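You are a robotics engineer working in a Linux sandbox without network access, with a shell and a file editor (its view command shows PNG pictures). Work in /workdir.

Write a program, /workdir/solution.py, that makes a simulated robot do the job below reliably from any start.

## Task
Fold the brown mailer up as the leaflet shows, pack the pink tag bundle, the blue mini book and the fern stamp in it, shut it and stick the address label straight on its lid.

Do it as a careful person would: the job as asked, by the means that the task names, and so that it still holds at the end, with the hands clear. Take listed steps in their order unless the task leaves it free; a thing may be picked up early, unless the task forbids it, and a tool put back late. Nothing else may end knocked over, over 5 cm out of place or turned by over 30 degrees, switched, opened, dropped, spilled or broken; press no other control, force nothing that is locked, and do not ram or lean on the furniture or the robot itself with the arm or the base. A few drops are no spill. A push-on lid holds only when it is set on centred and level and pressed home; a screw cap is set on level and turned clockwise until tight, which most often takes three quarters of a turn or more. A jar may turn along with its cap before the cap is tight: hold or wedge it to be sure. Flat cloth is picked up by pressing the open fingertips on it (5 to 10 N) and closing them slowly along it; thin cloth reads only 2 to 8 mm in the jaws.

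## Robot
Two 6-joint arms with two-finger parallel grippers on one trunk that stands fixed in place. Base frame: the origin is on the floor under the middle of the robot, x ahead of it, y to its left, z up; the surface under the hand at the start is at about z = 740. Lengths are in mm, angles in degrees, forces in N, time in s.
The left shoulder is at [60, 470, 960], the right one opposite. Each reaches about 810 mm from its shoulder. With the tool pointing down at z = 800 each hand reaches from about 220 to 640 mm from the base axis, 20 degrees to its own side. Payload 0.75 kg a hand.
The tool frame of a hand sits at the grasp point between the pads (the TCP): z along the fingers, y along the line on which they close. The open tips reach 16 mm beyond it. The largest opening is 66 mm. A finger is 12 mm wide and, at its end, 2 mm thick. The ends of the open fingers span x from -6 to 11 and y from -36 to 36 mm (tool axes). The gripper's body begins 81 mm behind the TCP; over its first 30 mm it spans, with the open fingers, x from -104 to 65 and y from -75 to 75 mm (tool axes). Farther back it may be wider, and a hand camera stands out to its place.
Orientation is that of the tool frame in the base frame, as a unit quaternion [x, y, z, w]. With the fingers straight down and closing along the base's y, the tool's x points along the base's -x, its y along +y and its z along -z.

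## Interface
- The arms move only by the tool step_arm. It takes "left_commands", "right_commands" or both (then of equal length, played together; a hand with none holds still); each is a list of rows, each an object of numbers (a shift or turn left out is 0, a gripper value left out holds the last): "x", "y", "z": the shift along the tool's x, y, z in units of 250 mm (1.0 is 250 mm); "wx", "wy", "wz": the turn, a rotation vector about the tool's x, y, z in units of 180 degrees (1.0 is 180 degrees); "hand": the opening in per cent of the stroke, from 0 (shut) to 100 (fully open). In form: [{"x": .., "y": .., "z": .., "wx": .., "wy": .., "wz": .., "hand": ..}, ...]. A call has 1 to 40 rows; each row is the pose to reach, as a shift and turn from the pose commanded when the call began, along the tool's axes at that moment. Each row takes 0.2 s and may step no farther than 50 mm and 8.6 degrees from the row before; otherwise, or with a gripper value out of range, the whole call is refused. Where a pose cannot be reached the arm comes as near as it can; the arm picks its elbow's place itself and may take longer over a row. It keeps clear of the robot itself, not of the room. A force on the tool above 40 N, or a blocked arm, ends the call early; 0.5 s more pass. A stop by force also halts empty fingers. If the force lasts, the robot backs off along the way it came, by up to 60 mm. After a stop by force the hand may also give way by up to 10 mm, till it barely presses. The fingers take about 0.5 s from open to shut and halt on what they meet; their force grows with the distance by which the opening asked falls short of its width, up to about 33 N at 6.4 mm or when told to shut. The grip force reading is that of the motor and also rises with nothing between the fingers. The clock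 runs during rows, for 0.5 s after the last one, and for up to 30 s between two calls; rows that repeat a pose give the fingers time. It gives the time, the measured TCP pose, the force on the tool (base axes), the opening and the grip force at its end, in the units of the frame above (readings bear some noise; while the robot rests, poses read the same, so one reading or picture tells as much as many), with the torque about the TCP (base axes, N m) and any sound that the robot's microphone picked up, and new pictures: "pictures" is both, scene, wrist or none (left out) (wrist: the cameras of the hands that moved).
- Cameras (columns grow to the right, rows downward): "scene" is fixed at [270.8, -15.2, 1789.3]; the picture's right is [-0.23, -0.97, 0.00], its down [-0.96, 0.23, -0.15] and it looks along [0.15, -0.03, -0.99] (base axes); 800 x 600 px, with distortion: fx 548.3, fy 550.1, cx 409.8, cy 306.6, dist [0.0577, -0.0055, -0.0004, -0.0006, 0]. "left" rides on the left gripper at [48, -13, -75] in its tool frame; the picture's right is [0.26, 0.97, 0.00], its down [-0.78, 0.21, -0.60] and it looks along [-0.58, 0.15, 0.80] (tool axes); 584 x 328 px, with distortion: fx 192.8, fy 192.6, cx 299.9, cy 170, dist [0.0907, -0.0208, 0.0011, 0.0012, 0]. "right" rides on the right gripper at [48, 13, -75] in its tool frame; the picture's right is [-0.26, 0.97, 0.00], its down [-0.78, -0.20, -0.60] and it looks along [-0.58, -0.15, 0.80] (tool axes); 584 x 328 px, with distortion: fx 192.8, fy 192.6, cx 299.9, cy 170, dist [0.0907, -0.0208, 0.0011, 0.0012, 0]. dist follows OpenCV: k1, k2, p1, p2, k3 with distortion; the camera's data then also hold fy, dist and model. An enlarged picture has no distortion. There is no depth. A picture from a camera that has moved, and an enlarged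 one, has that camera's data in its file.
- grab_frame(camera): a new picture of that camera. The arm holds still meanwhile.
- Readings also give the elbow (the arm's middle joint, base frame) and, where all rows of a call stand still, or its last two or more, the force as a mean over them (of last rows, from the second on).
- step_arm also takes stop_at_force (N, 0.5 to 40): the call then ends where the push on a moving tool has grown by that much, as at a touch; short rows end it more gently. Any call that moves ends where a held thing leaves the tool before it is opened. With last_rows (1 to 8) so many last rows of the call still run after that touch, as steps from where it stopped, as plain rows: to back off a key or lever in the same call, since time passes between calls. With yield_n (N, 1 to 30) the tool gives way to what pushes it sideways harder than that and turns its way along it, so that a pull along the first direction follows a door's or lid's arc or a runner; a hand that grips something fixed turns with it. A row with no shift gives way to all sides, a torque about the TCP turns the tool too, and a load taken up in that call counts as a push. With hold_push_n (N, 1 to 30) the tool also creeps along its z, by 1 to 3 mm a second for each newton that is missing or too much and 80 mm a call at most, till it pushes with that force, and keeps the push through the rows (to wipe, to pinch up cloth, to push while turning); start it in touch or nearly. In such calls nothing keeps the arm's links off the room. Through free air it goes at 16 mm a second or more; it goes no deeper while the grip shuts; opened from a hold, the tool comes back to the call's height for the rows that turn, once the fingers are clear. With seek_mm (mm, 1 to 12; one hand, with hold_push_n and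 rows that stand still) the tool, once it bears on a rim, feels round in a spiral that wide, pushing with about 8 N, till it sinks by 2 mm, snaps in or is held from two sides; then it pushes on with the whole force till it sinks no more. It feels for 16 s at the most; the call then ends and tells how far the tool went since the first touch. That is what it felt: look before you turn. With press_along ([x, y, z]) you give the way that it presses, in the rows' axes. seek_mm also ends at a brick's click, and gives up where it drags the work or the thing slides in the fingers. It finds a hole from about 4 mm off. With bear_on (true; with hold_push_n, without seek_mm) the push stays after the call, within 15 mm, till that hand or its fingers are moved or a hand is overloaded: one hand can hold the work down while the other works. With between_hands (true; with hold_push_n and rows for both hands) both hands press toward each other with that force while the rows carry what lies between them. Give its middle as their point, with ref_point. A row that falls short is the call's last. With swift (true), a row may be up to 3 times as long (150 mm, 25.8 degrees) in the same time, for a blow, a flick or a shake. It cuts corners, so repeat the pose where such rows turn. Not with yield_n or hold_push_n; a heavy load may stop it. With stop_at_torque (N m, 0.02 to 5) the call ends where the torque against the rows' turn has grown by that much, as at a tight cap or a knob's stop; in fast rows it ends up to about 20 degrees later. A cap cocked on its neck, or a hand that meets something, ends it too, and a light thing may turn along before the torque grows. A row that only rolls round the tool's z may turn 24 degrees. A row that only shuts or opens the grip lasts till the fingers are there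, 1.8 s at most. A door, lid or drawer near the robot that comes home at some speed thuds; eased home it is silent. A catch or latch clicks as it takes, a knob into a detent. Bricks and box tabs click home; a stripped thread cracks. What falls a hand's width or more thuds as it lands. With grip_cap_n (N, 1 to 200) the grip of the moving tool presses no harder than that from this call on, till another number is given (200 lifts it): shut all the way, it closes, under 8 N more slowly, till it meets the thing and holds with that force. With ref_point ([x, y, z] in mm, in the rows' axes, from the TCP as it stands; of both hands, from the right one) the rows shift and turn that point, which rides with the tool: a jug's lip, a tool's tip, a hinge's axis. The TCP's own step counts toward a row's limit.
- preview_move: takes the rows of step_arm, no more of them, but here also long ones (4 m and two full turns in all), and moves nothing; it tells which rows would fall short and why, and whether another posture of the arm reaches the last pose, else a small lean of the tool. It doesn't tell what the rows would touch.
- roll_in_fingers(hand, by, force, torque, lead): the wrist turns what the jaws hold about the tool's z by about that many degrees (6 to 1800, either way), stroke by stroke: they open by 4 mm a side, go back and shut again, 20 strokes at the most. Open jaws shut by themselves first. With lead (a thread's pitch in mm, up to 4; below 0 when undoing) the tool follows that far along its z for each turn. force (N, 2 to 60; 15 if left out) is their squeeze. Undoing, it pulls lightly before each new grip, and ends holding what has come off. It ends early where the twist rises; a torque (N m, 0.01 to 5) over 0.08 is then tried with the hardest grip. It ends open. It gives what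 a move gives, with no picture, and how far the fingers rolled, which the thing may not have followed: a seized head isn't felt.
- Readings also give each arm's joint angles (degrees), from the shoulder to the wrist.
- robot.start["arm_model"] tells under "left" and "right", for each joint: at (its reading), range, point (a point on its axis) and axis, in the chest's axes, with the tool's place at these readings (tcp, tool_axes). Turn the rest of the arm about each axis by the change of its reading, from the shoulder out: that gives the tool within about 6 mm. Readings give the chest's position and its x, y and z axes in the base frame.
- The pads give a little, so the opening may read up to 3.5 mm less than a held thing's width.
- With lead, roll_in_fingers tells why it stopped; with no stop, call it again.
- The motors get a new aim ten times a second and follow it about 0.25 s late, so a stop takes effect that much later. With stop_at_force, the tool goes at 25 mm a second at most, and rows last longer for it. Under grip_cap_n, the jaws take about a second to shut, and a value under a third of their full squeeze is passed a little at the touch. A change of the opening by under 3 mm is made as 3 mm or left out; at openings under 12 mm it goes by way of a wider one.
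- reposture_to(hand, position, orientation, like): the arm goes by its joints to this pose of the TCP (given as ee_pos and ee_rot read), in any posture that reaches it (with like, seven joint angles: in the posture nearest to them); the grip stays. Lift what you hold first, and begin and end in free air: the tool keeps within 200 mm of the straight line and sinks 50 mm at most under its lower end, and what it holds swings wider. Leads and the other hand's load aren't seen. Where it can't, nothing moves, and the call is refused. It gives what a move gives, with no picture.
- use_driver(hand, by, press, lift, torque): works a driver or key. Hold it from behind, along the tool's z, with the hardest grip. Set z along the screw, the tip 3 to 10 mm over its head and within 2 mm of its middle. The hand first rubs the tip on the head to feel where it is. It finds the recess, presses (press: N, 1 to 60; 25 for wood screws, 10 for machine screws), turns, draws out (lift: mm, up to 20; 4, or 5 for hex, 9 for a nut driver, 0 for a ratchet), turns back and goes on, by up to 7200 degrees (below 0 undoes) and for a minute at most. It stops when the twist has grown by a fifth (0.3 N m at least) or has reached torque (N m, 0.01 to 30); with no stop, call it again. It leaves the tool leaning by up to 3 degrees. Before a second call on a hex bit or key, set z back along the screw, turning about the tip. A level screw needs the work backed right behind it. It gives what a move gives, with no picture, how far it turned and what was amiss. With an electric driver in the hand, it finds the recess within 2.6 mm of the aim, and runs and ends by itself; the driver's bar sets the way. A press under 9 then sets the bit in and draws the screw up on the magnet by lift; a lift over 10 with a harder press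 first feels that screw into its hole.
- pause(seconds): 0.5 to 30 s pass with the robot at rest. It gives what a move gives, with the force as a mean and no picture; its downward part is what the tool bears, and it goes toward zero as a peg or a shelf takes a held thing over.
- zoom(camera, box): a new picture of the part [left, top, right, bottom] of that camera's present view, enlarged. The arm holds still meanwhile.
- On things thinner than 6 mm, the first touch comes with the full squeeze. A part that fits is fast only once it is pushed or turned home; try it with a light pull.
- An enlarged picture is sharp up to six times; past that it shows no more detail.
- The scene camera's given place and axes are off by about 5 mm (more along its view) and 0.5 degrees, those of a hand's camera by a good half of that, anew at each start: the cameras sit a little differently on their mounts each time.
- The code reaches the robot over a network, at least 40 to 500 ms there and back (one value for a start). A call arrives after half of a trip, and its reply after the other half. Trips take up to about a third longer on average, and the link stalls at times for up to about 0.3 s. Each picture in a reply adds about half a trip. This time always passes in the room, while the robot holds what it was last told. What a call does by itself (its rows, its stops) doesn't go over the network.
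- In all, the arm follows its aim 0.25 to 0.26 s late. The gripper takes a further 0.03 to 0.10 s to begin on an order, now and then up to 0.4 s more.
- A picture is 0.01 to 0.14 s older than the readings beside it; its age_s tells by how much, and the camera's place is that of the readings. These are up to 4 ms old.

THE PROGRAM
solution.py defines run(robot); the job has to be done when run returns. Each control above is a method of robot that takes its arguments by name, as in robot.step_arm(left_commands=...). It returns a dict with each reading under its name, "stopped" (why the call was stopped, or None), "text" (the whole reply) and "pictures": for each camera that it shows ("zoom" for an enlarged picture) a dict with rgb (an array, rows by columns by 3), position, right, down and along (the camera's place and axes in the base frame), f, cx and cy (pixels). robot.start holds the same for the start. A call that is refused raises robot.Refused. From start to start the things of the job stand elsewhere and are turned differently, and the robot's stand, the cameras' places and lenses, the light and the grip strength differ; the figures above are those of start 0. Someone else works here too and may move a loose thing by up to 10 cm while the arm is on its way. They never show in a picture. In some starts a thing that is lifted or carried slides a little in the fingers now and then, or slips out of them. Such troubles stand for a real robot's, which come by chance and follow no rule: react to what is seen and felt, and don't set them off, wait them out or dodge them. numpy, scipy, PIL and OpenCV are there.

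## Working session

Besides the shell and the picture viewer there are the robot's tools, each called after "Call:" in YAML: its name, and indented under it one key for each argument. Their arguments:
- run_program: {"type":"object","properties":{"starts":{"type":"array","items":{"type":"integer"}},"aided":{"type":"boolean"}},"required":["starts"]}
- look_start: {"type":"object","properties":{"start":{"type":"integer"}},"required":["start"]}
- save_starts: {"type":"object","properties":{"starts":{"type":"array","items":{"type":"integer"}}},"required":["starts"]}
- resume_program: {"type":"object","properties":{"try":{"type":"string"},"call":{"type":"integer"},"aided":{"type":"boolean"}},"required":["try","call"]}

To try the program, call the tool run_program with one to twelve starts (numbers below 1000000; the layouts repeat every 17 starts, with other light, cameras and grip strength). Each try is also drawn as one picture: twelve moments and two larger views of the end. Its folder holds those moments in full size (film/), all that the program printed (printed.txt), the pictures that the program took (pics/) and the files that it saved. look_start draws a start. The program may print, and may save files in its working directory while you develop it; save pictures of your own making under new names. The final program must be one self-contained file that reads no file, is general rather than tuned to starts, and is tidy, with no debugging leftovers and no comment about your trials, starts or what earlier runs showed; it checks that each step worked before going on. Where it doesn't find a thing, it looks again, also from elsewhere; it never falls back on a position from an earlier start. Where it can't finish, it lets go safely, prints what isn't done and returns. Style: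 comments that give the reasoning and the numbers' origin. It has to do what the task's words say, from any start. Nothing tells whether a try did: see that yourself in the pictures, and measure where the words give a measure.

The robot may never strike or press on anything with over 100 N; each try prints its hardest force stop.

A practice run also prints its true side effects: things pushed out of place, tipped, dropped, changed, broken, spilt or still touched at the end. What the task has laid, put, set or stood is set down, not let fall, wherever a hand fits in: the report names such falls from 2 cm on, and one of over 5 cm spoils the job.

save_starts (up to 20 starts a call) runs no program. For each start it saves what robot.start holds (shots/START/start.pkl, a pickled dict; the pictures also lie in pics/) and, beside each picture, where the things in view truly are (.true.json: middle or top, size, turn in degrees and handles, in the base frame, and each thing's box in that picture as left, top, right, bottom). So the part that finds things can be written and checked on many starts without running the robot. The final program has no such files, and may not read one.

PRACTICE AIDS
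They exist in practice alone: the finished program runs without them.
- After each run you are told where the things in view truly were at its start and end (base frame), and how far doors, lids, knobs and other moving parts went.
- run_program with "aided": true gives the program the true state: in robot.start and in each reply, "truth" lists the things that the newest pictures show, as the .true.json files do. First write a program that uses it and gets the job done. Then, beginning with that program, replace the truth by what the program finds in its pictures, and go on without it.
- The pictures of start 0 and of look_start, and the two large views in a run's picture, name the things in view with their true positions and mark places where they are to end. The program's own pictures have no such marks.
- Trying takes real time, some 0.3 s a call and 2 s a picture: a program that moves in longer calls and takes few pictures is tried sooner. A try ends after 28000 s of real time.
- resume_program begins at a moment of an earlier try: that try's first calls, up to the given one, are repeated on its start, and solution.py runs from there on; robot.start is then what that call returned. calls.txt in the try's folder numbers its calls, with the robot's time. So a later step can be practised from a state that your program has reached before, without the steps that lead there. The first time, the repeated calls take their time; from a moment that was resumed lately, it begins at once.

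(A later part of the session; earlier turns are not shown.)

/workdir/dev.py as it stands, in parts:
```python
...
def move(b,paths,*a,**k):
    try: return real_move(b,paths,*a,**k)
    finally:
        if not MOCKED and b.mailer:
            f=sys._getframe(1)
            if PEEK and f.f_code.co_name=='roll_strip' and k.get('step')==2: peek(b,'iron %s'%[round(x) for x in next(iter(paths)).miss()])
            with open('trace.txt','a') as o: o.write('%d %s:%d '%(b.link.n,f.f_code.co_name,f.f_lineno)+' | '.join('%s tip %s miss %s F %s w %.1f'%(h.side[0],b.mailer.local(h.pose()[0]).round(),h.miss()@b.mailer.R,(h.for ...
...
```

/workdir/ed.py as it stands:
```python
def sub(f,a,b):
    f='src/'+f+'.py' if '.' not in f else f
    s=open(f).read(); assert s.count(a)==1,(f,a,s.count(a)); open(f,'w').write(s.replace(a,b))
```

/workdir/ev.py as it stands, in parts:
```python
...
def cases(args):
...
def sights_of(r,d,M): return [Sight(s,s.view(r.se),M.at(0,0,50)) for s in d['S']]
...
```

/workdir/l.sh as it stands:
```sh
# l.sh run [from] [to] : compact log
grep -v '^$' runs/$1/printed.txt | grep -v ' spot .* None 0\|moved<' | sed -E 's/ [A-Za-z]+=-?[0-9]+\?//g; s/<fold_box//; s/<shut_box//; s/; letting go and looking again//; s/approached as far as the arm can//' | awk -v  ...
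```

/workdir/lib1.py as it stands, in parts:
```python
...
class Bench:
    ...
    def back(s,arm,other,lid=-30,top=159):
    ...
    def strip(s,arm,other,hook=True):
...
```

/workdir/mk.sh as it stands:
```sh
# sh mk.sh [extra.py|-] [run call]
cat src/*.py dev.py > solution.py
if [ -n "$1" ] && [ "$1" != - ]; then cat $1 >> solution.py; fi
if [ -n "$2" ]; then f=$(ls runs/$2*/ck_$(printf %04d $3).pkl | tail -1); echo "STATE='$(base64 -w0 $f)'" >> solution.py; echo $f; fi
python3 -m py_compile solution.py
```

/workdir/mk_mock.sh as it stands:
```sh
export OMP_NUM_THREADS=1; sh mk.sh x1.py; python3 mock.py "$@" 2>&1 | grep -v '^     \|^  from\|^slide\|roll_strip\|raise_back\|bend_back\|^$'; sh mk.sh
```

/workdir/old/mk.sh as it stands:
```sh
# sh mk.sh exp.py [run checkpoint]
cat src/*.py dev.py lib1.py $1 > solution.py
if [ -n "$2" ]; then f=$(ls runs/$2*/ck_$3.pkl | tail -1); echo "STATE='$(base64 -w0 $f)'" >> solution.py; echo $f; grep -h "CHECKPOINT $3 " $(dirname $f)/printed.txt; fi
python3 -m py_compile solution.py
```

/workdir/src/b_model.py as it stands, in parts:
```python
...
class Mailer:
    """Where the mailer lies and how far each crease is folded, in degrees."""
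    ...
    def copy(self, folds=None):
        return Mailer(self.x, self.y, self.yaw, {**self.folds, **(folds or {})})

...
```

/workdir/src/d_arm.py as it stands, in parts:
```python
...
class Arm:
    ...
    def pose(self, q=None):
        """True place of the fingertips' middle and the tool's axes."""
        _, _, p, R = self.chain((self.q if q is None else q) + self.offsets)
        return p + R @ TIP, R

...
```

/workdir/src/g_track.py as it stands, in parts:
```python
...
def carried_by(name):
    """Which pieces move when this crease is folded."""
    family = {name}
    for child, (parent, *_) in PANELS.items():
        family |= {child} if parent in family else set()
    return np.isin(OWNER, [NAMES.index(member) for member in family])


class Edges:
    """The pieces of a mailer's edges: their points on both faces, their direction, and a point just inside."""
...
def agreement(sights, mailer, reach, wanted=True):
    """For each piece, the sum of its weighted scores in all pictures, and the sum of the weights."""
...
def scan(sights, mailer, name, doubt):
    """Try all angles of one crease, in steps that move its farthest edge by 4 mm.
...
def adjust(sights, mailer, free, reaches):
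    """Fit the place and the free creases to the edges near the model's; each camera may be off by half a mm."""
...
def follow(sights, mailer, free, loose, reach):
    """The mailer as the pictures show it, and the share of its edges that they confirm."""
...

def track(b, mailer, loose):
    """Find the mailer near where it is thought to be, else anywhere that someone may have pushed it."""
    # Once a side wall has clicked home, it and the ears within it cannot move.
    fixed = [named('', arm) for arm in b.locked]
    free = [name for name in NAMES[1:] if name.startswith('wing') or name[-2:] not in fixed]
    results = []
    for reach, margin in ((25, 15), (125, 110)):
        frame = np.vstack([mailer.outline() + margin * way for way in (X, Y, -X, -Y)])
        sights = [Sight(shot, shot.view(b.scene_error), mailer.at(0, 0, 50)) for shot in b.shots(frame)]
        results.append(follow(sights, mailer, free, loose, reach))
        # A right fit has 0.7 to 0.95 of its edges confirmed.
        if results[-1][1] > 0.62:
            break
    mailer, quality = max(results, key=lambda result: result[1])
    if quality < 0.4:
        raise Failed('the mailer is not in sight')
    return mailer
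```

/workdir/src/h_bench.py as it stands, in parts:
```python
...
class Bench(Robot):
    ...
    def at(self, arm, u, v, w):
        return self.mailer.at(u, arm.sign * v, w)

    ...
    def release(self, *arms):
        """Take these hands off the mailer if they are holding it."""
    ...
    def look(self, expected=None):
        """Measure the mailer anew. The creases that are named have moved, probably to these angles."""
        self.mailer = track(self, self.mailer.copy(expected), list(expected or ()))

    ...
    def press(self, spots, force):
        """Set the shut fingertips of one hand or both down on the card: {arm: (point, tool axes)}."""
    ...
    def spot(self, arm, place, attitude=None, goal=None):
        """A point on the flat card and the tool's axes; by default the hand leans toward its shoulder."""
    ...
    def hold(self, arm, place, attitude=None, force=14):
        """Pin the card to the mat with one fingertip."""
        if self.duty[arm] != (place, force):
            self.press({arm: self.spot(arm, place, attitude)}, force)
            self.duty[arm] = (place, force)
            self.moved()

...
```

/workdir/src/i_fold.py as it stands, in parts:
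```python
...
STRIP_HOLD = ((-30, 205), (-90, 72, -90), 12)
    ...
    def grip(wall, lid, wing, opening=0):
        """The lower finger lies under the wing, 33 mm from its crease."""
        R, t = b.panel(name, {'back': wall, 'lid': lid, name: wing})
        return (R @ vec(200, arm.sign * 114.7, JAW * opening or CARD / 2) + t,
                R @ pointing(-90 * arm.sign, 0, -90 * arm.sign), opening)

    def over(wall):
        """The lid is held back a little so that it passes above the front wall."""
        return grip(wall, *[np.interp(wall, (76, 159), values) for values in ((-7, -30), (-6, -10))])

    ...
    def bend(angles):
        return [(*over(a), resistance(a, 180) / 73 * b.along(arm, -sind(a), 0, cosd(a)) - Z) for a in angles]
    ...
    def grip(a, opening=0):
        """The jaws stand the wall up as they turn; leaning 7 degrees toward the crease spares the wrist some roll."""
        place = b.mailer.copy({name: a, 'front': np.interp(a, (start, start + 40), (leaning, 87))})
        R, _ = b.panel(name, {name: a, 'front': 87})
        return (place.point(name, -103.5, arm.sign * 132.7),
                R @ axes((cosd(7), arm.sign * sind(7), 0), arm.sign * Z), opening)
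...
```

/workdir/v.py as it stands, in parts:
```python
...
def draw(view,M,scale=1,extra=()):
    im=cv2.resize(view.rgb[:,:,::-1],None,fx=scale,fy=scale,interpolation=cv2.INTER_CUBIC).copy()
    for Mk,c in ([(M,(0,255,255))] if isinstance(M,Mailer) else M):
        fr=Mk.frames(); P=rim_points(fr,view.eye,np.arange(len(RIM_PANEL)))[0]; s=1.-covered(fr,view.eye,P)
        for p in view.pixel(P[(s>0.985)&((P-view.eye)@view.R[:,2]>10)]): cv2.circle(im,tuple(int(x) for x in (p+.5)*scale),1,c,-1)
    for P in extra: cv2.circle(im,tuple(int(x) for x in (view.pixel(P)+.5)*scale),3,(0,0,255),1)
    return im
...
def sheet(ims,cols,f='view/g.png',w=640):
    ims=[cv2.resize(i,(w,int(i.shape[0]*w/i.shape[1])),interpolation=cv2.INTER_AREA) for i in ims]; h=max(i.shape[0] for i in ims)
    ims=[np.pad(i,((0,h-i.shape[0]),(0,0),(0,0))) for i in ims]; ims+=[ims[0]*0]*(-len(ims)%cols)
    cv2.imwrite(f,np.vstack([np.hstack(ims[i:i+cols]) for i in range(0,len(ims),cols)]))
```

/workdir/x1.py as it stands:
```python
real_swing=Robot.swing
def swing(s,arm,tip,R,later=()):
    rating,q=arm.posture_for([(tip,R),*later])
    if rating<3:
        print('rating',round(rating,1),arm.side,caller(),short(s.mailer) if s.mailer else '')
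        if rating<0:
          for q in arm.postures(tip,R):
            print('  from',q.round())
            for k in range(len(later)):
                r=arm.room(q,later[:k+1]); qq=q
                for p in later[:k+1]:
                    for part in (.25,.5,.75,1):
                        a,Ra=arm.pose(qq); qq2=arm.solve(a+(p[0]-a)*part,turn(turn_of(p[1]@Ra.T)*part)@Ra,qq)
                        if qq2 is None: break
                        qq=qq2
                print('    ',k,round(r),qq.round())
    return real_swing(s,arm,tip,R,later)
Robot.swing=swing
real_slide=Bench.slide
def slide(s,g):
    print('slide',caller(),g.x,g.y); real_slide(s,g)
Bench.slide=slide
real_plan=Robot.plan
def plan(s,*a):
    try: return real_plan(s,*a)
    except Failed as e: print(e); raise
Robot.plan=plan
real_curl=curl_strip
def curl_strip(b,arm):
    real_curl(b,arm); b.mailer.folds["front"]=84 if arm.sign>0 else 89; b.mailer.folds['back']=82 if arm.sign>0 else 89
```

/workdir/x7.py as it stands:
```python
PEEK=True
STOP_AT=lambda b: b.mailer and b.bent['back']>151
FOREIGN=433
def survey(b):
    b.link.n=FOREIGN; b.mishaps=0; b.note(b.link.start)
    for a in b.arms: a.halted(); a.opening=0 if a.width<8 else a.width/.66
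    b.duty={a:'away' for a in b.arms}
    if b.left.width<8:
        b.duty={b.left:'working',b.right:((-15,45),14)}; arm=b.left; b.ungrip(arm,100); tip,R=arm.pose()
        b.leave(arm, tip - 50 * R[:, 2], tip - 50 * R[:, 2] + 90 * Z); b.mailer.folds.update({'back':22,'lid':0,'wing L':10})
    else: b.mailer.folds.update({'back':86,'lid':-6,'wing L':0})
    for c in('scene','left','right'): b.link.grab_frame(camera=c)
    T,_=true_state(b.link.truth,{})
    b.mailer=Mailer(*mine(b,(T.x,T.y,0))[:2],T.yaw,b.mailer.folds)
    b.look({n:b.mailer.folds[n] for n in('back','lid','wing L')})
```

Call:
resume_program:
  try: "068_start100"
  call: 433
  aided: true

```text
start 100: the program ran to its end; ended at 1065 s after 115 calls; force stops 2, the hardest at 47 N; side effects: none; picture: runs/074_start100/film.png
truly, at the start (base frame, mm): brown mailer middle [310.0, 61.0, 741.0], turned -79.0 degrees; pink tag bundle middle [501.0, 339.0, 748.0], turned -115.0 degrees; brown mailer inside top [314.0, 62.0, 743.0], turned -79.0 degrees; blue mini book middle [600.0, 365.0, 748.0], turned 80.0 degrees; fern stamp middle [373.0, 380.0, 748.0], turned -32.0 degrees; address label middle [467.0, -340.0, 815.0], turned -101.0 degrees; brown mailer left back ear middle [383.0, 195.0, 741.0], turned to 0.0 degrees (shut 90.0, open 0.0); brown mailer left inner wall middle [271.0, 267.0, 741.0], turned to 0.0 degrees (shut 90.0, open 0.0); brown mailer left wall top middle [278.0, 228.0, 741.0], turned to 0.0 degrees (shut 90.0, open 0.0); brown mailer left lid wing middle [481.0, 205.0, 741.0], turned to 0.0 degrees (shut 90.0, open 0.0); brown mailer left outer wall middle [286.0, 189.0, 741.0], turned to 0.0 degrees (shut 90.0, open 0.0); brown mailer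 right outer wall middle [334.0, -66.0, 741.0], turned to 0.0 degrees (shut 90.0, open 0.0); brown mailer right wall top middle [342.0, -105.0, 741.0], turned to 0.0 degrees (shut 90.0, open 0.0); brown mailer right back ear middle [427.0, -36.0, 741.0], turned to 0.0 degrees (shut 90.0, open 0.0); brown mailer right inner wall middle [349.0, -144.0, 741.0], turned to 0.0 degrees (shut 90.0, open 0.0); brown mailer right front ear middle [237.0, -72.0, 741.0], turned to -0.0 degrees (shut 90.0, open 0.0)
truly, at the end (base frame, mm): brown mailer middle [281.0, 28.0, 741.0], turned -80.0 degrees; pink tag bundle middle [501.0, 339.0, 748.0], turned -115.0 degrees; brown mailer inside top [285.0, 29.0, 743.0], turned -80.0 degrees; blue mini book middle [600.0, 365.0, 748.0], turned 80.0 degrees; fern stamp middle [373.0, 380.0, 748.0], turned -32.0 degrees; address label middle [467.0, -340.0, 815.0], turned -101.0 degrees; brown mailer left lid wing middle [346.0, 141.0, 860.0], turned to 46.3 degrees (shut 90.0, open 0.0); brown mailer right inner wall middle [316.0, -178.0, 741.0], turned to 0.2 degrees (shut 90.0, open 0.0); brown mailer left inner wall middle [246.0, 234.0, 742.0], turned to -0.2 degrees (shut 90.0, open 0.0); brown mailer left back ear middle [343.0, 158.0, 769.0], turned to -1.2 degrees (shut 90.0, open 0.0); brown mailer right lid wing middle [401.0, -63.0, 860.0], turned to 0.1 degrees (shut 90.0, open 0.0); brown mailer right wall top middle [309.0, -140.0, 742.0], turned to -0.2 degrees (shut 90.0, open 0.0); brown mailer left wall top middle [252.0, 195.0, 742.0], turned to -0.1 degrees (shut 90.0, open 0.0); label feeder middle [505.0, -347.0, 777.0], turned -101.0 degrees; brown mailer right front ear middle [231.0, -99.0, 776.0], turned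 to -14.3 degrees (shut 90.0, open 0.0); brown mailer tuck flap middle [381.0, 45.0, 953.0], turned to 0.0 degrees (shut 90.0, open 0.0)
truly, parts that move: brown mailer left back ear turns from 90 (shut) to 0 (open) degrees: 0 at the start, -4.1 to 0 on the way, -1.2 at the end; brown mailer left inner wall turns from 90 (shut) to 0 (open) degrees: 0 at the start, -0.2 to 0 on the way, -0.2 at the end; brown mailer left wall top turns from 90 (shut) to 0 (open) degrees: 0 at the start, -0.2 to 0.1 on the way, -0.1 at the end; brown mailer left lid wing turns from 90 (shut) to 0 (open) degrees: 0 at the start, -3.7 to 85.6 on the way, 46.3 at the end; brown mailer left outer wall turns from 90 (shut) to 0 (open) degrees: 0 at the start, -0.1 to 1.6 on the way, 0.1 at the end; brown mailer right outer wall turns from 90 (shut) to 0 (open) degrees: 0 at the start, -3.5 to 0.6 on the way, 0 at the end; brown mailer right wall top turns from 90 (shut) to 0 (open) degrees: 0 at the start, -0.2 to 1.7 on the way, -0.2 at the end; brown mailer right back ear turns from 90 (shut) to 0 (open) degrees: 0 at the start, 0 to 1 on the way, 1 at the end
```

```bash
cd /workdir && sh l.sh 074_start100; grep raise_back runs/074_start100/trace.txt | cut -c1-170
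```

```text
446 808s survey: F=85 B=55 lid=26 FeL=-14 wL=8 @295,37,-2.4 | err -0.7 0.3 0.6 {'back': 19, 'lid': -28, 'back ear L': -5, 'front': 2} q 0.53 0.52
468 857s bend_back: F=87 B=54 lid=25 FeL=-14 wL=8 FeR=-14 @315,34,0.6 | err -0.2 0.6 0.6 {'back': 19, 'wing L': -10, 'lid': -27, 'back ear L': -5} q 0.6 0.58
  NOTE 480 stopped in row 23 (left hand): the force on the tool passed its limit at 47 N (the readings are from after the stop); the commanded pose is now the measured one
  FAILED at 480 bend_back:1560>move:2285>move:539
stopped in row 23 (left hand): the force on the tool passed its limit at 47 N (the readings are from after the stop); the commanded pose is now the measured one
494 917s fold_box: F=87 B=55 lid=31 FeL=-14 wL=41 FeR=-14 @319,30,-0.4 | err 0.0 0.6 0.2 {'back': 19, 'wing L': -11, 'lid': -27} q 0.6 0.62
  NOTE 504 stopped in row 23 (left hand): the force on the tool passed its limit at 40 N (the readings are from after the stop); the commanded pose is now the measured one
  FAILED at 504 bend_back:1560>move:2285>move:539
stopped in row 23 (left hand): the force on the tool passed its limit at 40 N (the readings are from after the stop); the commanded pose is now the measured one
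518 978s fold_box: F=86 B=56 lid=30 FeL=-14 wL=46 FeR=-14 @319,28,-0.4 | err 0.0 0.3 0.0 {'back': 18, 'wing L': -11, 'lid': -27} q 0.6 0.6
  535 peek dwell F=85 B=98 lid=38 wL=46 FeR=-14 @277,32,10.6 tilt 0
548 1055s bend_back: F=85 B=54 lid=36 wL=46 FeR=-14 @277,32,10.6 | err -0.2 -0.1 -0.2 {'flap': 18, 'wing L': -22, 'back': 25, 'lid': -40} q 0.07 0.55
```

```bash
cd /workdir && cat ev.py; echo ------; cat ev2.py; nproc
```

```text
"""python3 ev.py mode run[:n,n..] ...   mode: rec (recorded prior) | stale (previous state) | far (moved)"""
exec(open('v.py').read())
cv2.setNumThreads(1)
def nm(n): return n.replace('front','F').replace('back','B').replace('ear','e').replace('inner','i').replace('outer','o').replace('top','t').replace('wing','w').replace(' ','')
def cases(args):
    for a in args:
        name,*sel=a.split(':'); sel=[int(x) for x in sel[0].split(',')] if sel else None
        for dname in sorted(glob.glob('runs/'+name)):
            r=Run(dname[5:]); last=None
            for f in r.looks:
                n=int(f[-8:-4]); d=pickle.load(open(f,'rb'))
                if d['kind']!='track': continue
                if sel is None or n in sel:
                    e=load(r,n); e['last']=last; yield r,n,e
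                last=d['true'] or d.get('seen') or last
def free_of(P):
    L=[s for s in(' L',' R') if P.folds['top'+s]+P.folds['inner'+s]>172]
    for s in L: P.folds.update({'front ear'+s:90,'back ear'+s:90,'outer'+s:90,'top'+s:82,'inner'+s:98})
    return [n for n in NAMES[1:] if n.startswith('wing') or n[-2:] not in L]
def sights_of(r,d,M): return [Sight(s,s.view(r.se),M.at(0,0,50)) for s in d['S']]
if __name__=='__main__':
    mode=sys.argv[1]; ims=[]; E=[]; rng=np.random.default_rng(0)
    for r,n,d in cases(sys.argv[2:]):
        if not d['true']: continue
        P=Mailer(*d['prior']); T=Mailer(*d['true']); loose=d['loose']
        if mode.startswith('stale'):
            if not loose or not d['last']: continue
            P=P.copy({k:d['last'][3][k] for k in loose})
        if mode.startswith('far'): P=Mailer(P.x+rng.uniform(-70,70),P.y+rng.uniform(-70,70),P.yaw+rng.uniform(-20,20),P.folds)
        t=time.process_time(); S=sights_of(r,d,P); M,q=follow(S,P,free_of(P),loose,125 if mode.startswith('far') else 25); t=time.process_time()-t
        e={k:M.folds[k]-T.folds[k] for k in d['known']}; E.append({**e,'x':M.x-T.x,'y':M.y-T.y,'yaw':M.yaw-T.yaw,'t':t,'q':q})
        bad=' '.join('%s %.0f/%.0f'%(nm(k),M.folds[k],T.folds[k]) for k in NAMES if k in e and abs(e[k])>(2 if k in('front','back') and T.folds[k]>50 else 45 if k[:3] in('top','inn') and T.folds['inner'+k[-2:]]>60 else 15 if k[:3] in('top','inn') else 4))
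        if bad or M.apart(T)>4 or q<0.62 or mode.endswith('+'): print(r.dir[5:],n,d['where'][:22],len(S),'q%.2f %.1fs  %.1f %.1f %.1f'%(q,t,M.x-T.x,M.y-T.y,M.yaw-T.yaw),bad,flush=True)
        if mode.endswith('+'): ims+=[draw(s.view,[(T,(255,0,255)),(M,(0,255,255))],1.5) for s in S]
    for k in ['x','y','yaw','t','q']+NAMES[1:]:
        v=[e[k] for e in E if k in e]
        if v: print('%s %.2f~%.2f'%(nm(k),np.median(v),np.percentile(np.abs(v-np.median(v)),80)),end=' | ')
    print(len(E))
    if ims: sheet(ims[:9],3,w=660)
------
exec(open('v.py').read())
cv2.setNumThreads(1)
for dn in sorted(sum((glob.glob('runs/'+a) for a in sys.argv[1:]),[])):
    r=Run(dn[5:])
    for f in r.looks:
        d=pickle.load(open(f,'rb'))
        if d['kind'] not in('check_item','check_label'): continue
        d=load(r,int(f[-8:-4])); s=d['S'][0]; t=d['truth'][d['name']]; name=d['name'].replace('address ','')
        c,off=r.OFF; p=turn(Z*off[2])@(vec(*t['centre'])-c)+c+vec(off[0],off[1],SIZES[name][2]/2); yaw=t['yaw']+off[2]+90*(name=='label')
        t0=time.time(); sc,sh,y=recognise(s,s.view(r.se),name,p,turn(Z*yaw),25,0.7,np.arange(-12,12.1,1)); print(dn,name,round(sc,2),sh,y,round(time.time()-t0,2))
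2
```

```bash
cd /workdir && cat > e.py <<'EOF'
from ed import sub
sub('g_track',"def scan(sights, mailer, name, doubt):","def scan(sights, mailer, name, doubt, lid=0):")
sub('g_track',"""as doubt says.
    \"\"\"
    moving, now, edges = carried_by(name), mailer.folds[name], Edges(mailer)
    step = 4 / np.linalg.norm(Edges(mailer.copy({name: now + 1})).middle - edges.middle, axis=1).max()
""","""as doubt says.
    The lid's crease may turn along, by so many degrees for each one.
    \"\"\"
    def folded(angle):
        return mailer.copy({'lid': mailer.folds['lid'] + lid * (angle - now), name: angle})
    moving, now, edges = carried_by(name), mailer.folds[name], Edges(mailer)
    step = 4 / np.linalg.norm(Edges(folded(now + 1)).middle - edges.middle, axis=1).max()
""")
sub('g_track',"edges, total = Edges(mailer.copy({name: angle})),","edges, total = Edges(folded(angle)),")
sub('g_track',"""        mailer = adjust(sights, mailer, free, (4, 2.5, 1.5))
""","""        if 'back' in loose:
            # A leaning wall with a bent lid reaches as far as a steeper one with a straight lid.
            mailer = scan(sights, mailer, 'back', 6, lid=-1.45)
        mailer = adjust(sights, mailer, free, (4, 2.5, 1.5))
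""")
EOF
PYTHONPATH=. python3 e.py; cat v.py | head -20; export OMP_NUM_THREADS=1; python3 ev.py rec+ 074_start100; time python3 ev.py rec '067_start4*' '067_start50' | cut -c1-200
```

```text
import glob,pickle,json,sys,time,os
exec(''.join(open(f).read() for f in sorted(glob.glob('src/*.py'))))
from util import grid,loadpic
np.set_printoptions(precision=1,suppress=True,linewidth=200)
class Run:
    def __init__(s,name):
        s.dir=glob.glob('runs/'+name)[0]; s.k=int(s.dir.split('start')[1]); s.looks=sorted(glob.glob(s.dir+'/look_*.pkl'))
        s.files=sorted(glob.glob(s.dir+'/pics/*.png'),key=lambda f:(int(f.split('/')[-1].split('_')[0]),f))
        n0=s.files[0].split('/')[-1].split('_')[0]; s.files=[f for f in s.files if f.split('/')[-1].split('_')[0]!=n0]
        st=pickle.load(open(f'shots/{s.k%17}/start.pkl','rb'))
        if os.path.exists(f'shots/{s.k}/start.pkl'): st=pickle.load(open(f'shots/{s.k}/start.pkl','rb'))
        s.start=st; s.arms={h:Arm(h,st) for h in('left','right')}; d=pickle.load(open(s.looks[-1],'rb')); s.se=d['scene_error']; s.OFF=d['OFF']
        for h,a in s.arms.items(): a.offsets,a.mount=d['arms'][h]['offsets'],d['arms'][h]['mount']
    def shot(s,name,side=None,q=None):
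        p=loadpic((s.files[name][:-4]) if isinstance(name,int) else s.dir+'/pics/'+name)
        if side is None and isinstance(name,str) and name.split('_')[1] in s.arms: side=name.split('_')[1]
        if not side: return Shot(p)
        a=s.arms[side]
        if q is None:
            p0=s.start['pictures'][side]; tcp,R=a.tool; off=R.T@(p0['position']-tcp); Q=R.T@np.column_stack([p0['right'],p0['down'],p0['along']])
074_start100 446 survey 3 q0.40 4.3s  -0.8 0.4 0.6 F 87/85 B 53/55 lid -10/26 wL 2/8
074_start100 468 bend_back<fold_box 3 q0.58 2.9s  -0.3 0.6 0.6 B 73/54 lid -3/25 BeL -8/0 wL -1/8
074_start100 477 moved<hold<bend_back 2 q0.59 0.2s  0.2 -0.1 0.6 B 71/51 lid 1/31 wL -2/8 oL -4/5 BeR -20/0
074_start100 494 fold_box 3 q0.61 5.5s  0.0 0.6 0.2 B 77/55 lid -0/31 BeL -5/-1 wL 26/41
074_start100 501 moved<hold<bend_back 2 q0.63 0.2s  0.5 -0.3 0.1 B 75/53 lid 2/35 wL 28/41 oL -4/5 BeR -21/0
074_start100 518 fold_box 3 q0.60 2.8s  -0.1 0.2 0.0 B 73/56 lid 5/30 wL 36/46
074_start100 526 moved<hold<bend_back 2 q0.63 0.2s  0.3 -0.1 -0.1 B 76/53 lid -1/35 wL 34/46 oL -3/5 BeR -21/1
074_start100 548 bend_back<fold_box 3 q0.05 7.5s  11.3 0.0 -3.5 F 78/85 B 73/54 lid 9/36 flap 22/0 wL 52/46 oL 79/0 FeR -10/-14 oR 6/-0 tR -17/-0
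x 0.10~0.70 | y 0.09~0.45 | yaw 0.14~0.48 | t 2.86~2.70 | q 0.59~0.13 | F 0.18~1.36 | B 19.76~3.11 | lid -30.57~5.20 | flap 22.14~0.00 | FeL 0.17~0.43 | BeL -3.66~3.79 | wL -9.85~4.93 | oL -2.32~6.99 | tL -2.17~11.32 | iL 8.84~2.80 | FeR 0.32~0.47 | BeR -21.49~1.39 | wR -2.10~1.57 | oR 0.27~0.89 | tR -8.15~2.34 | iR 8.35~2.73 | 8
067_start49 287 raise_back<fold_box 3 q0.78 1.6s  -0.1 -0.0 0.6 lid -4/1 wL 5/1
067_start49 294 moved<hold<bend_back 2 q0.93 0.2s  -0.3 -0.0 0.6 oL -0/5
067_start49 322 set_wall<fold_box 3 q0.89 1.4s  0.3 -0.1 -0.3 F 72/75
067_start49 381 moved<hold<hold_for_ea 1 q0.88 0.1s  0.4 -0.1 -0.0 tL -17/0 iL 19/0
067_start49 398 fold_back_ear<fold_box 2 q0.92 0.8s  -0.3 -0.2 -0.1 tL -19/0 iL 17/0
067_start49 413 fold_front_ear<fold_bo 2 q0.91 0.3s  -0.4 0.5 0.5 oL 4/-0 tL -22/0
067_start49 420 moved<hold<hook 1 q0.87 0.1s  0.1 0.4 0.6 oL 6/-0 tL -23/0
067_start49 455 hook<build_side<fold_b 3 q0.87 0.8s  -0.3 0.5 0.7 tL -17/-1 iL 32/17
067_start49 533 roll_strip<build_side< 2 q0.92 0.4s  -0.2 0.3 -0.1 FeL 85/90
067_start49 812 shut_box 3 q0.88 0.2s  -0.2 0.4 0.3 lid 1/-4
067_start49 828 moved<shut_lid<shut_bo 1 q0.84 0.1s  1.4 -0.2 -0.1 B 93/91
067_start49 894 smooth_label 3 q0.87 0.2s  0.0 -0.0 -0.1 lid 91/87
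067_start50 457 build_side<fold_box 3 q0.89 0.7s  0.4 -0.7 -0.6 tR -18/0 iR 22/0
067_start50 465 moved<hold<hook 2 q0.84 0.2s  0.5 -0.4 -0.7 tR -18/0 iR 20/0
067_start50 500 hook<build_side<fold_b 3 q0.88 0.8s  0.4 -0.3 -0.6 tR -20/0 iR 22/0
067_start50 507 moved<hold<build_side 2 q0.84 0.2s  0.3 -0.4 -0.6 tR -20/0 iR 21/0
067_start50 523 curl_strip<build_side< 2 q0.84 0.4s  0.7 -0.5 -0.7 tR -21/0
067_start50 534 set_wall<build_side<fo 3 q0.89 1.4s  0.2 -0.7 -0.1 tR -20/0 iR 22/0
067_start50 542 moved<hold<build_side 2 q0.86 0.2s  -0.2 -0.3 -0.2 tR -20/0
067_start50 573 build_side<fold_box 3 q0.89 0.2s  0.3 -1.0 -0.1 oR -0/5 iR 24/0
067_start50 613 hook<build_side<fold_b 3 q0.85 0.5s  0.8 -0.3 -0.1 tR -18/-1 iR 33/17
067_start50 795 moved<clamp<fold_wing 1 q0.83 0.1s  3.1 -0.3 -0.8 B 92/90
x 0.21~0.55 | y -0.02~0.57 | yaw -0.10~0.61 | t 0.28~0.54 | q 0.87~0.05 | F 0.17~0.86 | B 0.31~1.44 | lid -0.71~2.42 | flap 0.44~1.70 | FeL 0.40~0.47 | BeL 0.26~0.53 | wL 0.03~1.05 | oL 0.30~2.64 | tL
real	1m1.058s
user	0m59.957s
sys	0m0.233s
```

```bash
cd /workdir && cat > t90.py <<'EOF'
import sys; sys.argv=['x']; 
src=open('ev.py').read().split("if __name__")[0]; exec(src)
ims=[]
for r,n,d in cases(['074_start100:446,468']):
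    P=Mailer(*d['prior']); T=Mailer(*d['true']); S=sights_of(r,d,P); print(n,{k:round(v) for k,v in T.folds.items()},[round(s.gain,2) for s in S])
    T=T.copy({'back ear L':0,'back ear R':0,'wing R':0,'flap':0})
    mv=carried_by('back')
    print('     ',*['%4d'%s for s in range(70,92,2)])
    for B in range(48,82,3):
        print('%5d'%B,*['%4d'%agreement(S,T.copy({'back':B,'lid':s-B}),2.5,mv)[0].sum() for s in range(70,92,2)])
    ims+=[draw(s.view,[(T,(255,0,255))],1.5) for s in S]
sheet(ims[:6],3,w=660)
EOF
python3 t90.py; grep -n "def sheet" -A6 v.py | tail -3
```

```text
446 {'bottom': 0, 'front': 85, 'back': 55, 'lid': 26, 'flap': 17, 'front ear L': -14, 'back ear L': 0, 'wing L': 8, 'outer L': 0, 'top L': 0, 'inner L': 0, 'front ear R': -13, 'back ear R': -2, 'wing R': 0, 'outer R': 0, 'top R': 0, 'inner R': 0} [np.float64(0.89), np.float64(0.45), np.float64(0.44)]
        70   72   74   76   78   80   82   84   86   88   90
   48  -31  -29  -18  -16  -10   -5    4   26  102   90   66
   51   -6   -5   -2    4   40   50   63  121  156  109   94
   54    4    8   16   26   36   81  124  168  128   96   86
   57    4   13   21   30   39   67   95  111   61   53   45
   60   -9   -2    7   12   30   57   56   14   -7   -5   -7
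   63  -19  -11  -10    2   27   17    6  -21  -15  -19  -32
   66  -25  -24  -15    6    1   -8  -21  -28  -24  -26  -19
   69  -34  -25   -4   -4  -23  -13  -31  -25  -29  -25  -17
   72  -27   -7   -7  -26  -14  -24  -30  -27  -26  -23  -21
   75  -13  -13  -30  -29  -19  -34  -28  -30  -30  -23  -29
   78  -21  -35  -42  -21  -36  -35  -33  -36  -33  -29  -29
   81  -36  -41  -29  -30  -39  -31  -37  -39  -27  -29  -32
468 {'bottom': 0, 'front': 87, 'back': 54, 'lid': 25, 'flap': 15, 'front ear L': -14, 'back ear L': 0, 'wing L': 8, 'outer L': 0, 'top L': 0, 'inner L': 0, 'front ear R': -14, 'back ear R': -19, 'wing R': 0, 'outer R': 0, 'top R': 0, 'inner R': 0} [np.float64(0.89), np.float64(0.45), np.float64(0.44)]
        70   72   74   76   78   80   82   84   86   88   90
   48  -17  -10   14   19   27   36   65  139  118   90   87
   51    1    8   13   23   63   82  135  159  110   93   90
   54   12   20   26   31   45  115  143  105   74   70   62
   57    2    6   15   22   50   68   66   22   11   15    7
   60   -7   -3   -1   13   35   31    4  -15  -25  -28  -26
   63  -19  -20  -13   11    1    0  -28  -29  -23  -24  -38
   66  -37  -27   -3  -11  -17  -27  -33  -32  -30  -29  -26
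   69  -36  -11  -14  -34  -18  -36  -40  -30  -34  -29  -27
   72  -16  -18  -36  -24  -31  -39  -33  -33  -27  -28  -20
   75  -22  -40  -37  -23  -41  -40  -29  -29  -30  -31  -24
   78  -44  -48  -25  -38  -41  -28  -31  -33  -36  -26  -39
   81  -50  -33  -30  -41  -36  -31  -38  -41  -39  -35  -45
38-    ims=[cv2.resize(i,(w,int(i.shape[0]*w/i.shape[1])),interpolation=cv2.INTER_AREA) for i in ims]; h=max(i.shape[0] for i in ims)
39-    ims=[np.pad(i,((0,h-i.shape[0]),(0,0),(0,0))) for i in ims]; ims+=[ims[0]*0]*(-len(ims)%cols)
40-    cv2.imwrite(f,np.vstack([np.hstack(ims[i:i+cols]) for i in range(0,len(ims),cols)]))
```

```bash
cd /workdir && cp old/src_068/g_track.py src/g_track.py && cat > e.py <<'EOF'
from ed import sub
sub('g_track',"""        results.append(follow(sights, mailer, free, loose, reach))
""","""        results.append(best_fit(sights, mailer, free, loose, reach))
""")
sub('g_track',"""def track(b, mailer, loose):""","""def best_fit(sights, mailer, free, loose, reach):
    \"\"\"Creases are scanned one by one, so where back wall and lid may both have moved, several bends are tried.\"\"\"
    bends = (0, 15, 30, 45) if 'back' in loose and 'lid' in loose else (0,)
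    fits = [follow(sights, mailer.copy({'lid': mailer.folds['lid'] + bend}), free, loose, reach) for bend in bends]
    return max(fits, key=lambda fit: fit[1] + 0.04 * (fit is fits[0]))


def track(b, mailer, loose):""")
sub('ev.py',"M,q=follow(","M,q=best_fit(")
EOF
PYTHONPATH=. python3 e.py; export OMP_NUM_THREADS=1; python3 ev.py rec+ 074_start100:446,494,518,548;  python3 ev.py rec+ 072_start100:377; time python3 ev.py rec '067_start4*' '067_start5*' | grep -v 'moved<\|hook<\|_ear\|_strip\|build_side<' | cut -c1-200
```

```text
074_start100 446 survey 3 q0.74 16.5s  -0.8 0.4 0.6 F 87/85 B 52/55 lid 32/26
074_start100 494 fold_box 3 q0.81 28.5s  -0.0 0.5 0.2 B 53/55 lid 36/31
074_start100 518 fold_box 3 q0.79 26.5s  -0.1 0.1 0.1 B 53/56 lid 37/30 iR 15/-0
074_start100 548 bend_back<fold_box 3 q0.09 23.8s  11.1 0.2 -3.4 F 78/85 B 76/54 lid 9/36 flap 25/0 BeL -6/-1 wL 51/46 oL 80/0 wR -4/0 oR 5/-0 tR -17/-0
x -0.06~4.89 | y 0.30~0.20 | yaw 0.12~1.70 | t 25.16~5.44 | q 0.77~0.30 | F 0.38~3.86 | B -2.43~9.77 | lid 5.69~13.83 | flap 24.76~0.00 | FeL 0.52~0.27 | BeL 0.01~3.18 | wL 1.02~1.94 | oL -1.13~32.41 | tL -4.55~2.95 | iL 7.06~1.92 | FeR 0.32~2.09 | wR 0.62~2.00 | oR 0.69~2.33 | tR -10.91~5.55 | iR 9.06~4.64 | 4
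072_start100 377 survey 3 q0.09 21.6s  15.6 -8.2 0.7 F 110/102 B 23/1 oL -9/0 FeR 19/-14 BeR 7/0
x 15.62~0.00 | y -8.19~0.00 | yaw 0.72~0.00 | t 21.56~0.00 | q 0.09~0.00 | F 7.60~0.00 | B 21.79~0.00 | FeL 2.09~0.00 | oL -8.61~0.00 | tL 6.23~0.00 | iL 14.79~0.00 | FeR 33.35~0.00 | BeR 6.93~0.00 | oR 3.37~0.00 | tR -3.23~0.00 | iR 5.56~0.00 | 1
Still running in the background as job /tmp/bash_jobs.1000/87dcdc57edd4 (pid 9754).
```

```bash
cd /workdir && tail -n +8 /tmp/bash_jobs.1000/87dcdc57edd4/stdout | cut -c1-120
```

```text
067_start49 322 set_wall<fold_box 3 q0.89 7.8s  0.3 -0.1 -0.3 F 72/75
067_start49 812 shut_box 3 q0.88 0.2s  -0.2 0.4 0.3 lid 1/-4
067_start49 894 smooth_label 3 q0.87 0.2s  0.0 -0.0 -0.1 lid 91/87
067_start51 293 set_wall<fold_box 3 q0.94 7.3s  -0.4 -0.6 -0.8 tR -16/0 iR 17/0
067_start51 802 shut_box 3 q0.90 0.2s  -0.5 -0.7 0.1 lid -2/-6
067_start51 825 shut_lid<shut_box 3 q0.89 0.8s  -1.6 -0.5 -0.0 lid 93/86
067_start51 877 smooth_label 3 q0.89 0.7s  -1.1 -1.4 0.3 lid 92/87
067_start53 210 raise_front<fold_box 3 q0.75 1.7s  -0.4 0.6 0.3 oL -4/-0
067_start53 317 raise_back<fold_box 3 q0.91 10.5s  -0.8 1.0 0.4 F 87/85
067_start53 342 bend_back<fold_box 3 q0.89 10.2s  -0.6 -0.1 -0.3 tR -15/-0 iR 16/0
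067_start53 352 set_wall<fold_box 3 q0.89 7.1s  -0.3 1.1 0.0 tR -17/-0 iR 19/0
067_start53 834 shut_box 3 q0.87 12.7s  0.6 0.3 0.5 wL 125/100 wR 85/100
067_start53 859 shut_lid<shut_box 3 q0.85 0.6s  -0.0 0.9 0.3 wR 91/100
067_start53 875 stick_label 2 q0.87 0.1s  -0.7 1.2 0.3 wR 90/100
067_start53 914 smooth_label 3 q0.83 0.4s  -0.3 0.4 0.3 lid 91/87 wL 124/100
067_start56 285 raise_back<fold_box 3 q0.87 10.1s  0.5 -1.1 0.0 F 89/87
067_start56 742 fold_wing<shut_box 2 q0.82 0.5s  0.4 -1.4 -0.3 B 92/90
067_start59 347 set_wall<fold_box 3 q0.89 7.8s  -1.1 0.2 0.5 iL 17/-0
067_start59 842 shut_box 3 q0.85 0.2s  -0.7 -0.0 0.2 lid -3/-7 wR 96/100
067_start59 869 shut_lid<shut_box 3 q0.81 0.6s  -0.8 0.6 0.1 wR 94/100
067_start59 921 smooth_label 3 q0.79 0.2s  -0.9 0.7 0.2 wR 93/100
x -0.06~0.89 | y -0.19~1.07 | yaw -0.10~0.57 | t 0.29~0.58 | q 0.86~0.05 | F 0.18~0.91 | B 0.36~1.29 | lid -0.73~2.02 | 
```

```bash
cd /workdir && diff old/src_068/g_track.py src/g_track.py; grep FOREIGN= x7.py; sh mk.sh x7.py 069_start100 309
```

```text
184a185,191
> def best_fit(sights, mailer, free, loose, reach):
>     """Creases are scanned one by one, so where back wall and lid may both have moved, several bends are tried."""
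>     bends = (0, 15, 30, 45) if 'back' in loose and 'lid' in loose else (0,)
>     fits = [follow(sights, mailer.copy({'lid': mailer.folds['lid'] + bend}), free, loose, reach) for bend in bends]
>     return max(fits, key=lambda fit: fit[1] + 0.04 * (fit is fits[0]))
> 
> 
194c201
<         results.append(follow(sights, mailer, free, loose, reach))
---
>         results.append(best_fit(sights, mailer, free, loose, reach))
FOREIGN=433
runs/069_start100/ck_0309.pkl
```

Call:
resume_program:
  try: "068_start100"
  call: 433
  aided: true

```text
start 100: the program ran to its end; ended at 1807 s after 391 calls; force stops 0; side effects: none; picture: runs/075_start100/film.png
truly, at the start (base frame, mm): brown mailer middle [310.0, 61.0, 741.0], turned -79.0 degrees; pink tag bundle middle [501.0, 339.0, 748.0], turned -115.0 degrees; brown mailer inside top [314.0, 62.0, 743.0], turned -79.0 degrees; blue mini book middle [600.0, 365.0, 748.0], turned 80.0 degrees; fern stamp middle [373.0, 380.0, 748.0], turned -32.0 degrees; address label middle [467.0, -340.0, 815.0], turned -101.0 degrees; brown mailer left back ear middle [383.0, 195.0, 741.0], turned to 0.0 degrees (shut 90.0, open 0.0); brown mailer left inner wall middle [271.0, 267.0, 741.0], turned to 0.0 degrees (shut 90.0, open 0.0); brown mailer left wall top middle [278.0, 228.0, 741.0], turned to 0.0 degrees (shut 90.0, open 0.0); brown mailer left lid wing middle [481.0, 205.0, 741.0], turned to 0.0 degrees (shut 90.0, open 0.0); brown mailer left outer wall middle [286.0, 189.0, 741.0], turned to 0.0 degrees (shut 90.0, open 0.0); brown mailer right outer wall middle [334.0, -66.0, 741.0], turned to 0.0 degrees (shut 90.0, open 0.0); brown mailer right wall top middle [342.0, -105.0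, 741.0], turned to 0.0 degrees (shut 90.0, open 0.0); brown mailer right back ear middle [427.0, -36.0, 741.0], turned to 0.0 degrees (shut 90.0, open 0.0); brown mailer right inner wall middle [349.0, -144.0, 741.0], turned to 0.0 degrees (shut 90.0, open 0.0); brown mailer right front ear middle [237.0, -72.0, 741.0], turned to -0.0 degrees (shut 90.0, open 0.0)
truly, at the end (base frame, mm): brown mailer middle [325.0, 31.0, 741.0], turned -88.0 degrees; pink tag bundle middle [501.0, 339.0, 748.0], turned -115.0 degrees; brown mailer inside top [329.0, 32.0, 743.0], turned -88.0 degrees; blue mini book middle [600.0, 365.0, 748.0], turned 80.0 degrees; fern stamp middle [373.0, 380.0, 748.0], turned -32.0 degrees; address label middle [467.0, -340.0, 815.0], turned -101.0 degrees; brown mailer left lid wing middle [401.0, 142.0, 857.0], turned to 19.9 degrees (shut 90.0, open 0.0); brown mailer left inner wall middle [319.0, 240.0, 742.0], turned to -0.1 degrees (shut 90.0, open 0.0); brown mailer right lid wing middle [417.0, -75.0, 859.0], turned to 0.1 degrees (shut 90.0, open 0.0); brown mailer right inner wall middle [332.0, -178.0, 742.0], turned to 0.1 degrees (shut 90.0, open 0.0); brown mailer left wall top middle [320.0, 201.0, 742.0], turned to 0.1 degrees (shut 90.0, open 0.0); brown mailer left front ear middle [251.0, 146.0, 776.0], turned to -14.2 degrees (shut 90.0, open 0.0); brown mailer right wall top middle [330.0, -138.0, 742.0], turned to 0.0 degrees (shut 90.0, open 0.0); brown mailer left back ear middle [403.0, 152.0, 770.0], turned to 0.0 degrees (shut 90.0, open 0.0); brown mailer left outer wall middle [321.0, 161.0, 742.0], turned to 0.0 degrees (shut 90.0, open 0.0); label feeder middle [505.0, -347.0, 777.0], turned -101.0 degrees
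truly, parts that move: brown mailer left back ear turns from 90 (shut) to 0 (open) degrees: 0 at the start, 0 to 0 on the way, 0 at the end; brown mailer left inner wall turns from 90 (shut) to 0 (open) degrees: 0 at the start, -0.1 to 0 on the way, -0.1 at the end; brown mailer left wall top turns from 90 (shut) to 0 (open) degrees: 0 at the start, 0 to 0.1 on the way, 0.1 at the end; brown mailer left lid wing turns from 90 (shut) to 0 (open) degrees: 0 at the start, -7.3 to 47.9 on the way, 19.9 at the end; brown mailer left outer wall turns from 90 (shut) to 0 (open) degrees: 0 at the start, 0 to 0.1 on the way, 0 at the end; brown mailer right outer wall turns from 90 (shut) to 0 (open) degrees: 0 at the start, -3.5 to 0.8 on the way, 0 at the end; brown mailer right wall top turns from 90 (shut) to 0 (open) degrees: 0 at the start, -0.2 to 1.7 on the way, 0 at the end; brown mailer right back ear turns from 90 (shut) to 0 (open) degrees: 0 at the start, 0 to 0 on the way, 0 at the end
```

```bash
cd /workdir && sh l.sh 075_start100 | head -14; grep raise_back runs/075_start100/trace.txt | cut -c1-100 | head -18
```

```text
443 808s survey: F=85 B=55 lid=26 FeL=-14 wL=8 @295,37,-2.4 | err -0.8 0.2 0.6 {'back': -3, 'front': 2, 'lid': 6} q 0.53 0.75 0.75 0.75
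462 859s raise_back: F=85 B=54 lid=26 FeL=-14 wL=8 @320,36,-0.4 | err -0.9 -0.1 0.5 {'back': -3, 'lid': 6} q 0.8
  489 peek dwell F=86 B=67 lid=4 wL=-4 FeR=-14 @293,40,0.6 tilt 1
  497 peek dwell F=86 B=101 lid=71 FeL=-14 wL=-5 FeR=-14 @293,39,0.6 tilt 0
508 967s raise_back: F=87 B=57 lid=33 FeL=-14 wL=6 @293,39,0.6 | err -0.4 -0.2 -0.1 {'back': -2, 'lid': 4} q 0.55 0.55 0.63 0.74
527 1017s raise_back: F=86 B=54 lid=33 FeL=-14 wL=6 FeR=-14 @321,35,0.6 | err -0.6 -0.1 0.1 {'back': -3, 'lid': 5} q 0.82
  555 peek dwell F=89 B=64 lid=2 wL=-6 FeR=-14 @293,38,1.6 tilt 1
  563 peek dwell F=87 B=101 lid=71 FeL=-14 wL=-6 FeR=-14 @293,37,1.6 tilt 0
574 1125s raise_back: F=85 B=56 lid=25 FeL=-14 wL=3 @293,37,1.6 | err 0.1 -0.0 0.7 {'back': -4, 'lid': 8} q 0.58 0.59 0.78 0.78
590 1170s raise_back: F=86 B=54 lid=28 FeL=-14 wL=3 FeR=-14 @319,36,1.6 | err -0.2 -0.2 0.4 {'back': -3, 'lid': 5} q 0.81
  616 peek dwell F=87 B=64 lid=5 wL=-7 FeR=-14 @290,37,3.6 tilt 1
  624 peek dwell F=86 B=89 lid=84 FeL=-14 wL=-5 FeR=-14 @290,36,4.6 tilt 0
635 1278s raise_back: F=85 B=57 lid=37 wL=2 FeR=-14 @290,36,4.6 | err -0.3 -0.1 -0.0 {'wing L': -7, 'wing R': -7, 'front': 2, 'lid': 7} q 0.58 0.06 0.61 0.67
653 1333s raise_back: F=87 B=55 lid=37 FeL=-14 wL=2 FeR=-14 @320,34,1.6 | err -0.1 -0.1 0.5 {'lid': 5} q 0.76
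472 raise_back:1514 l tip [ 90. 152. 125.] miss [-2.5  0.  -0.9] F [-4.  0.  3.] w 65.7
476 raise_back:1516 l tip [ 99. 113. 124.] miss [ 1.6  0.5 -1.8] F [-3.  2.  4.] w 65.7
477 raise_back:1517 l tip [ 84. 112. 127.] miss [-0.2 -0.3 -0.6] F [-4.  1.  3.] w 65.7
478 raise_back:1518 l tip [115. 115. 121.] miss [-0.1  0.1 -1.5] F [-5.  1.  3.] w 2.0
479 raise_back:1521 l tip [109. 115. 131.] miss [ 3.5  0.5 -1.3] F [-2. -0.  3.] w 2.1
485 raise_back:1533 l tip [ 89. 118. 133.] miss [ 6.5  3.8 -0.7] F [ 6. -0. -6.] w 2.0
490 raise_back:1538 l tip [-38. 117.  91.] miss [5.5 3.  9.1] F [ 0. 11. 14.] w 14.6 | r tip [ -30. 
498 raise_back:1542 l tip [ 54. 112. 129.] miss [ 5.3 -2.9 -8.3] F [-3.  4.  5.] w 5.2
536 raise_back:1514 l tip [ 80. 154. 123.] miss [-2.6  0.8 -1.7] F [-4.  0.  3.] w 65.7
540 raise_back:1516 l tip [ 86. 113. 122.] miss [-0.6 -0.5 -2.6] F [-3.  2.  2.] w 65.7
541 raise_back:1517 l tip [ 73. 112. 123.] miss [-1.2 -1.2 -1.9] F [-4.  0.  3.] w 65.7
542 raise_back:1518 l tip [105. 114. 122.] miss [-0.5 -0.7 -2.4] F [-5.  1.  3.] w 2.0
543 raise_back:1521 l tip [107. 114. 129.] miss [ 1.6 -0.5 -3. ] F [-3.  1.  2.] w 2.1
551 raise_back:1533 l tip [ 91. 118. 131.] miss [ 5.6  3.2 -1.1] F [ 5. -1. -6.] w 2.0
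556 raise_back:1538 l tip [-40. 115.  90.] miss [3.9 1.1 8. ] F [ 1. 10. 15.] w 15.0 | r tip [ -31. 
564 raise_back:1542 l tip [ 56. 114. 126.] miss [  7.5  -0.3 -11.3] F [-2.  2.  4.] w 4.4
599 raise_back:1514 l tip [ 89. 153. 123.] miss [ 0.2  0.4 -2.8] F [-4.  0.  5.] w 65.7
602 raise_back:1516 l tip [ 93. 113. 125.] miss [-0.6  0.2 -0.6] F [-3.  3.  4.] w 65.7
```

```bash
cd /workdir && cat > e.py <<'EOF'
from ed import sub
sub('i_fold','''        """The lid is held back a little so that it passes above the front wall."""
        return grip(wall, *[np.interp(wall, (76, 159), values) for values in ((-7, -30), (-6, -10))])
''','''        """The jaws turn less than the lid does, and their twist keeps it from folding forward."""
        lag, wing = [np.interp(wall, (73, 145), values) for values in ((4, 16), (-6, -10))]
        return grip(wall, 0, wing)[0], grip(wall, -lag, wing)[1], 0
''')
sub('i_fold','''    # With the give of lid and wing, 159 bends the wall to about 145 degrees. A wall that stands needs no more of it.
    top = 159 if start < 60 else 114
''','''    # At 150 degrees the lid would meet the front wall. A wall that stands needs no more bending.
    top = 144 if start < 75 else 107
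''')
sub('i_fold',"over(76), over(top), over(104)], 100)","over(73), over(top), over(97)], 100)")
sub('i_fold','''    # The wall is about to sweep over the bottom, so the other hand moves out to the strip.
    b.release(other)
    b.press({other: b.spot(other, *STRIP_HOLD[:2])}, 7)
    b.duty[other] = 'strip'
''','''    # The wall is about to sweep over the bottom, so the other hand moves out to the strip. Meanwhile the wall's
    # spring slides the blank toward the robot, where the arc would buckle the lid; so the blank is drawn back.
    b.release(other)
    before = b.mailer
    b.look({'back': 62, 'lid': 10, name: -4})
    b.move({arm: [(arm.pose(arm.aim)[0] + before.at(0, 0, 0) - b.mailer.at(0, 0, 0),), ()]}, step=6)
    b.mailer = before.copy(b.mailer.folds)
    b.hold(other, *STRIP_HOLD[:2], 7)
''')
sub('i_fold',"bend(np.linspace(83, top, 12))","bend(np.linspace(75, top, 12))")
sub('i_fold',"np.linspace(top - 10, 104, 5)","np.linspace(top - 10, 97, 5)")
EOF
PYTHONPATH=. python3 e.py; cat > x8.py <<'EOF'
PEEK=True
STOP_AT=lambda b: b.mailer and b.bent['back']>151
def survey(b): b.mishaps=0
EOF
sh mk_mock.sh 0 9; sh mk.sh x8.py 069_start100 309
```

```text
MOCK call 207 move<move<fold_front_ear left limit [  66.   35.   89.   -5.   46. -171.]
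MOCK call 234 move<move<fold_front_ear right limit [  62.   27.  104.   -5.   39. -172.]
MOCK call 625 move<move<peel_label right feeder 3
label style 14 tilt 46
636 label in hand (1, array([0., 0., 0.]), 0) (array([0., 0., 0.]), np.float64(14.0)) width 2.2
The label lies 0 degrees off straight.
The mailer is folded, packed, shut and labelled.
start 0 t 1258 calls 681
MOCK call 234 move<move<fold_front_ear right limit [  59.   21.  115.   -5.   34. -171.]
label style 0 tilt 46
636 label in hand (1, array([0., 0., 0.]), 0) (array([0., 0., 0.]), np.float64(0.0)) width 2.2
The label lies 0 degrees off straight.
The mailer is folded, packed, shut and labelled.
start 9 t 1272 calls 681
runs/069_start100/ck_0309.pkl
```

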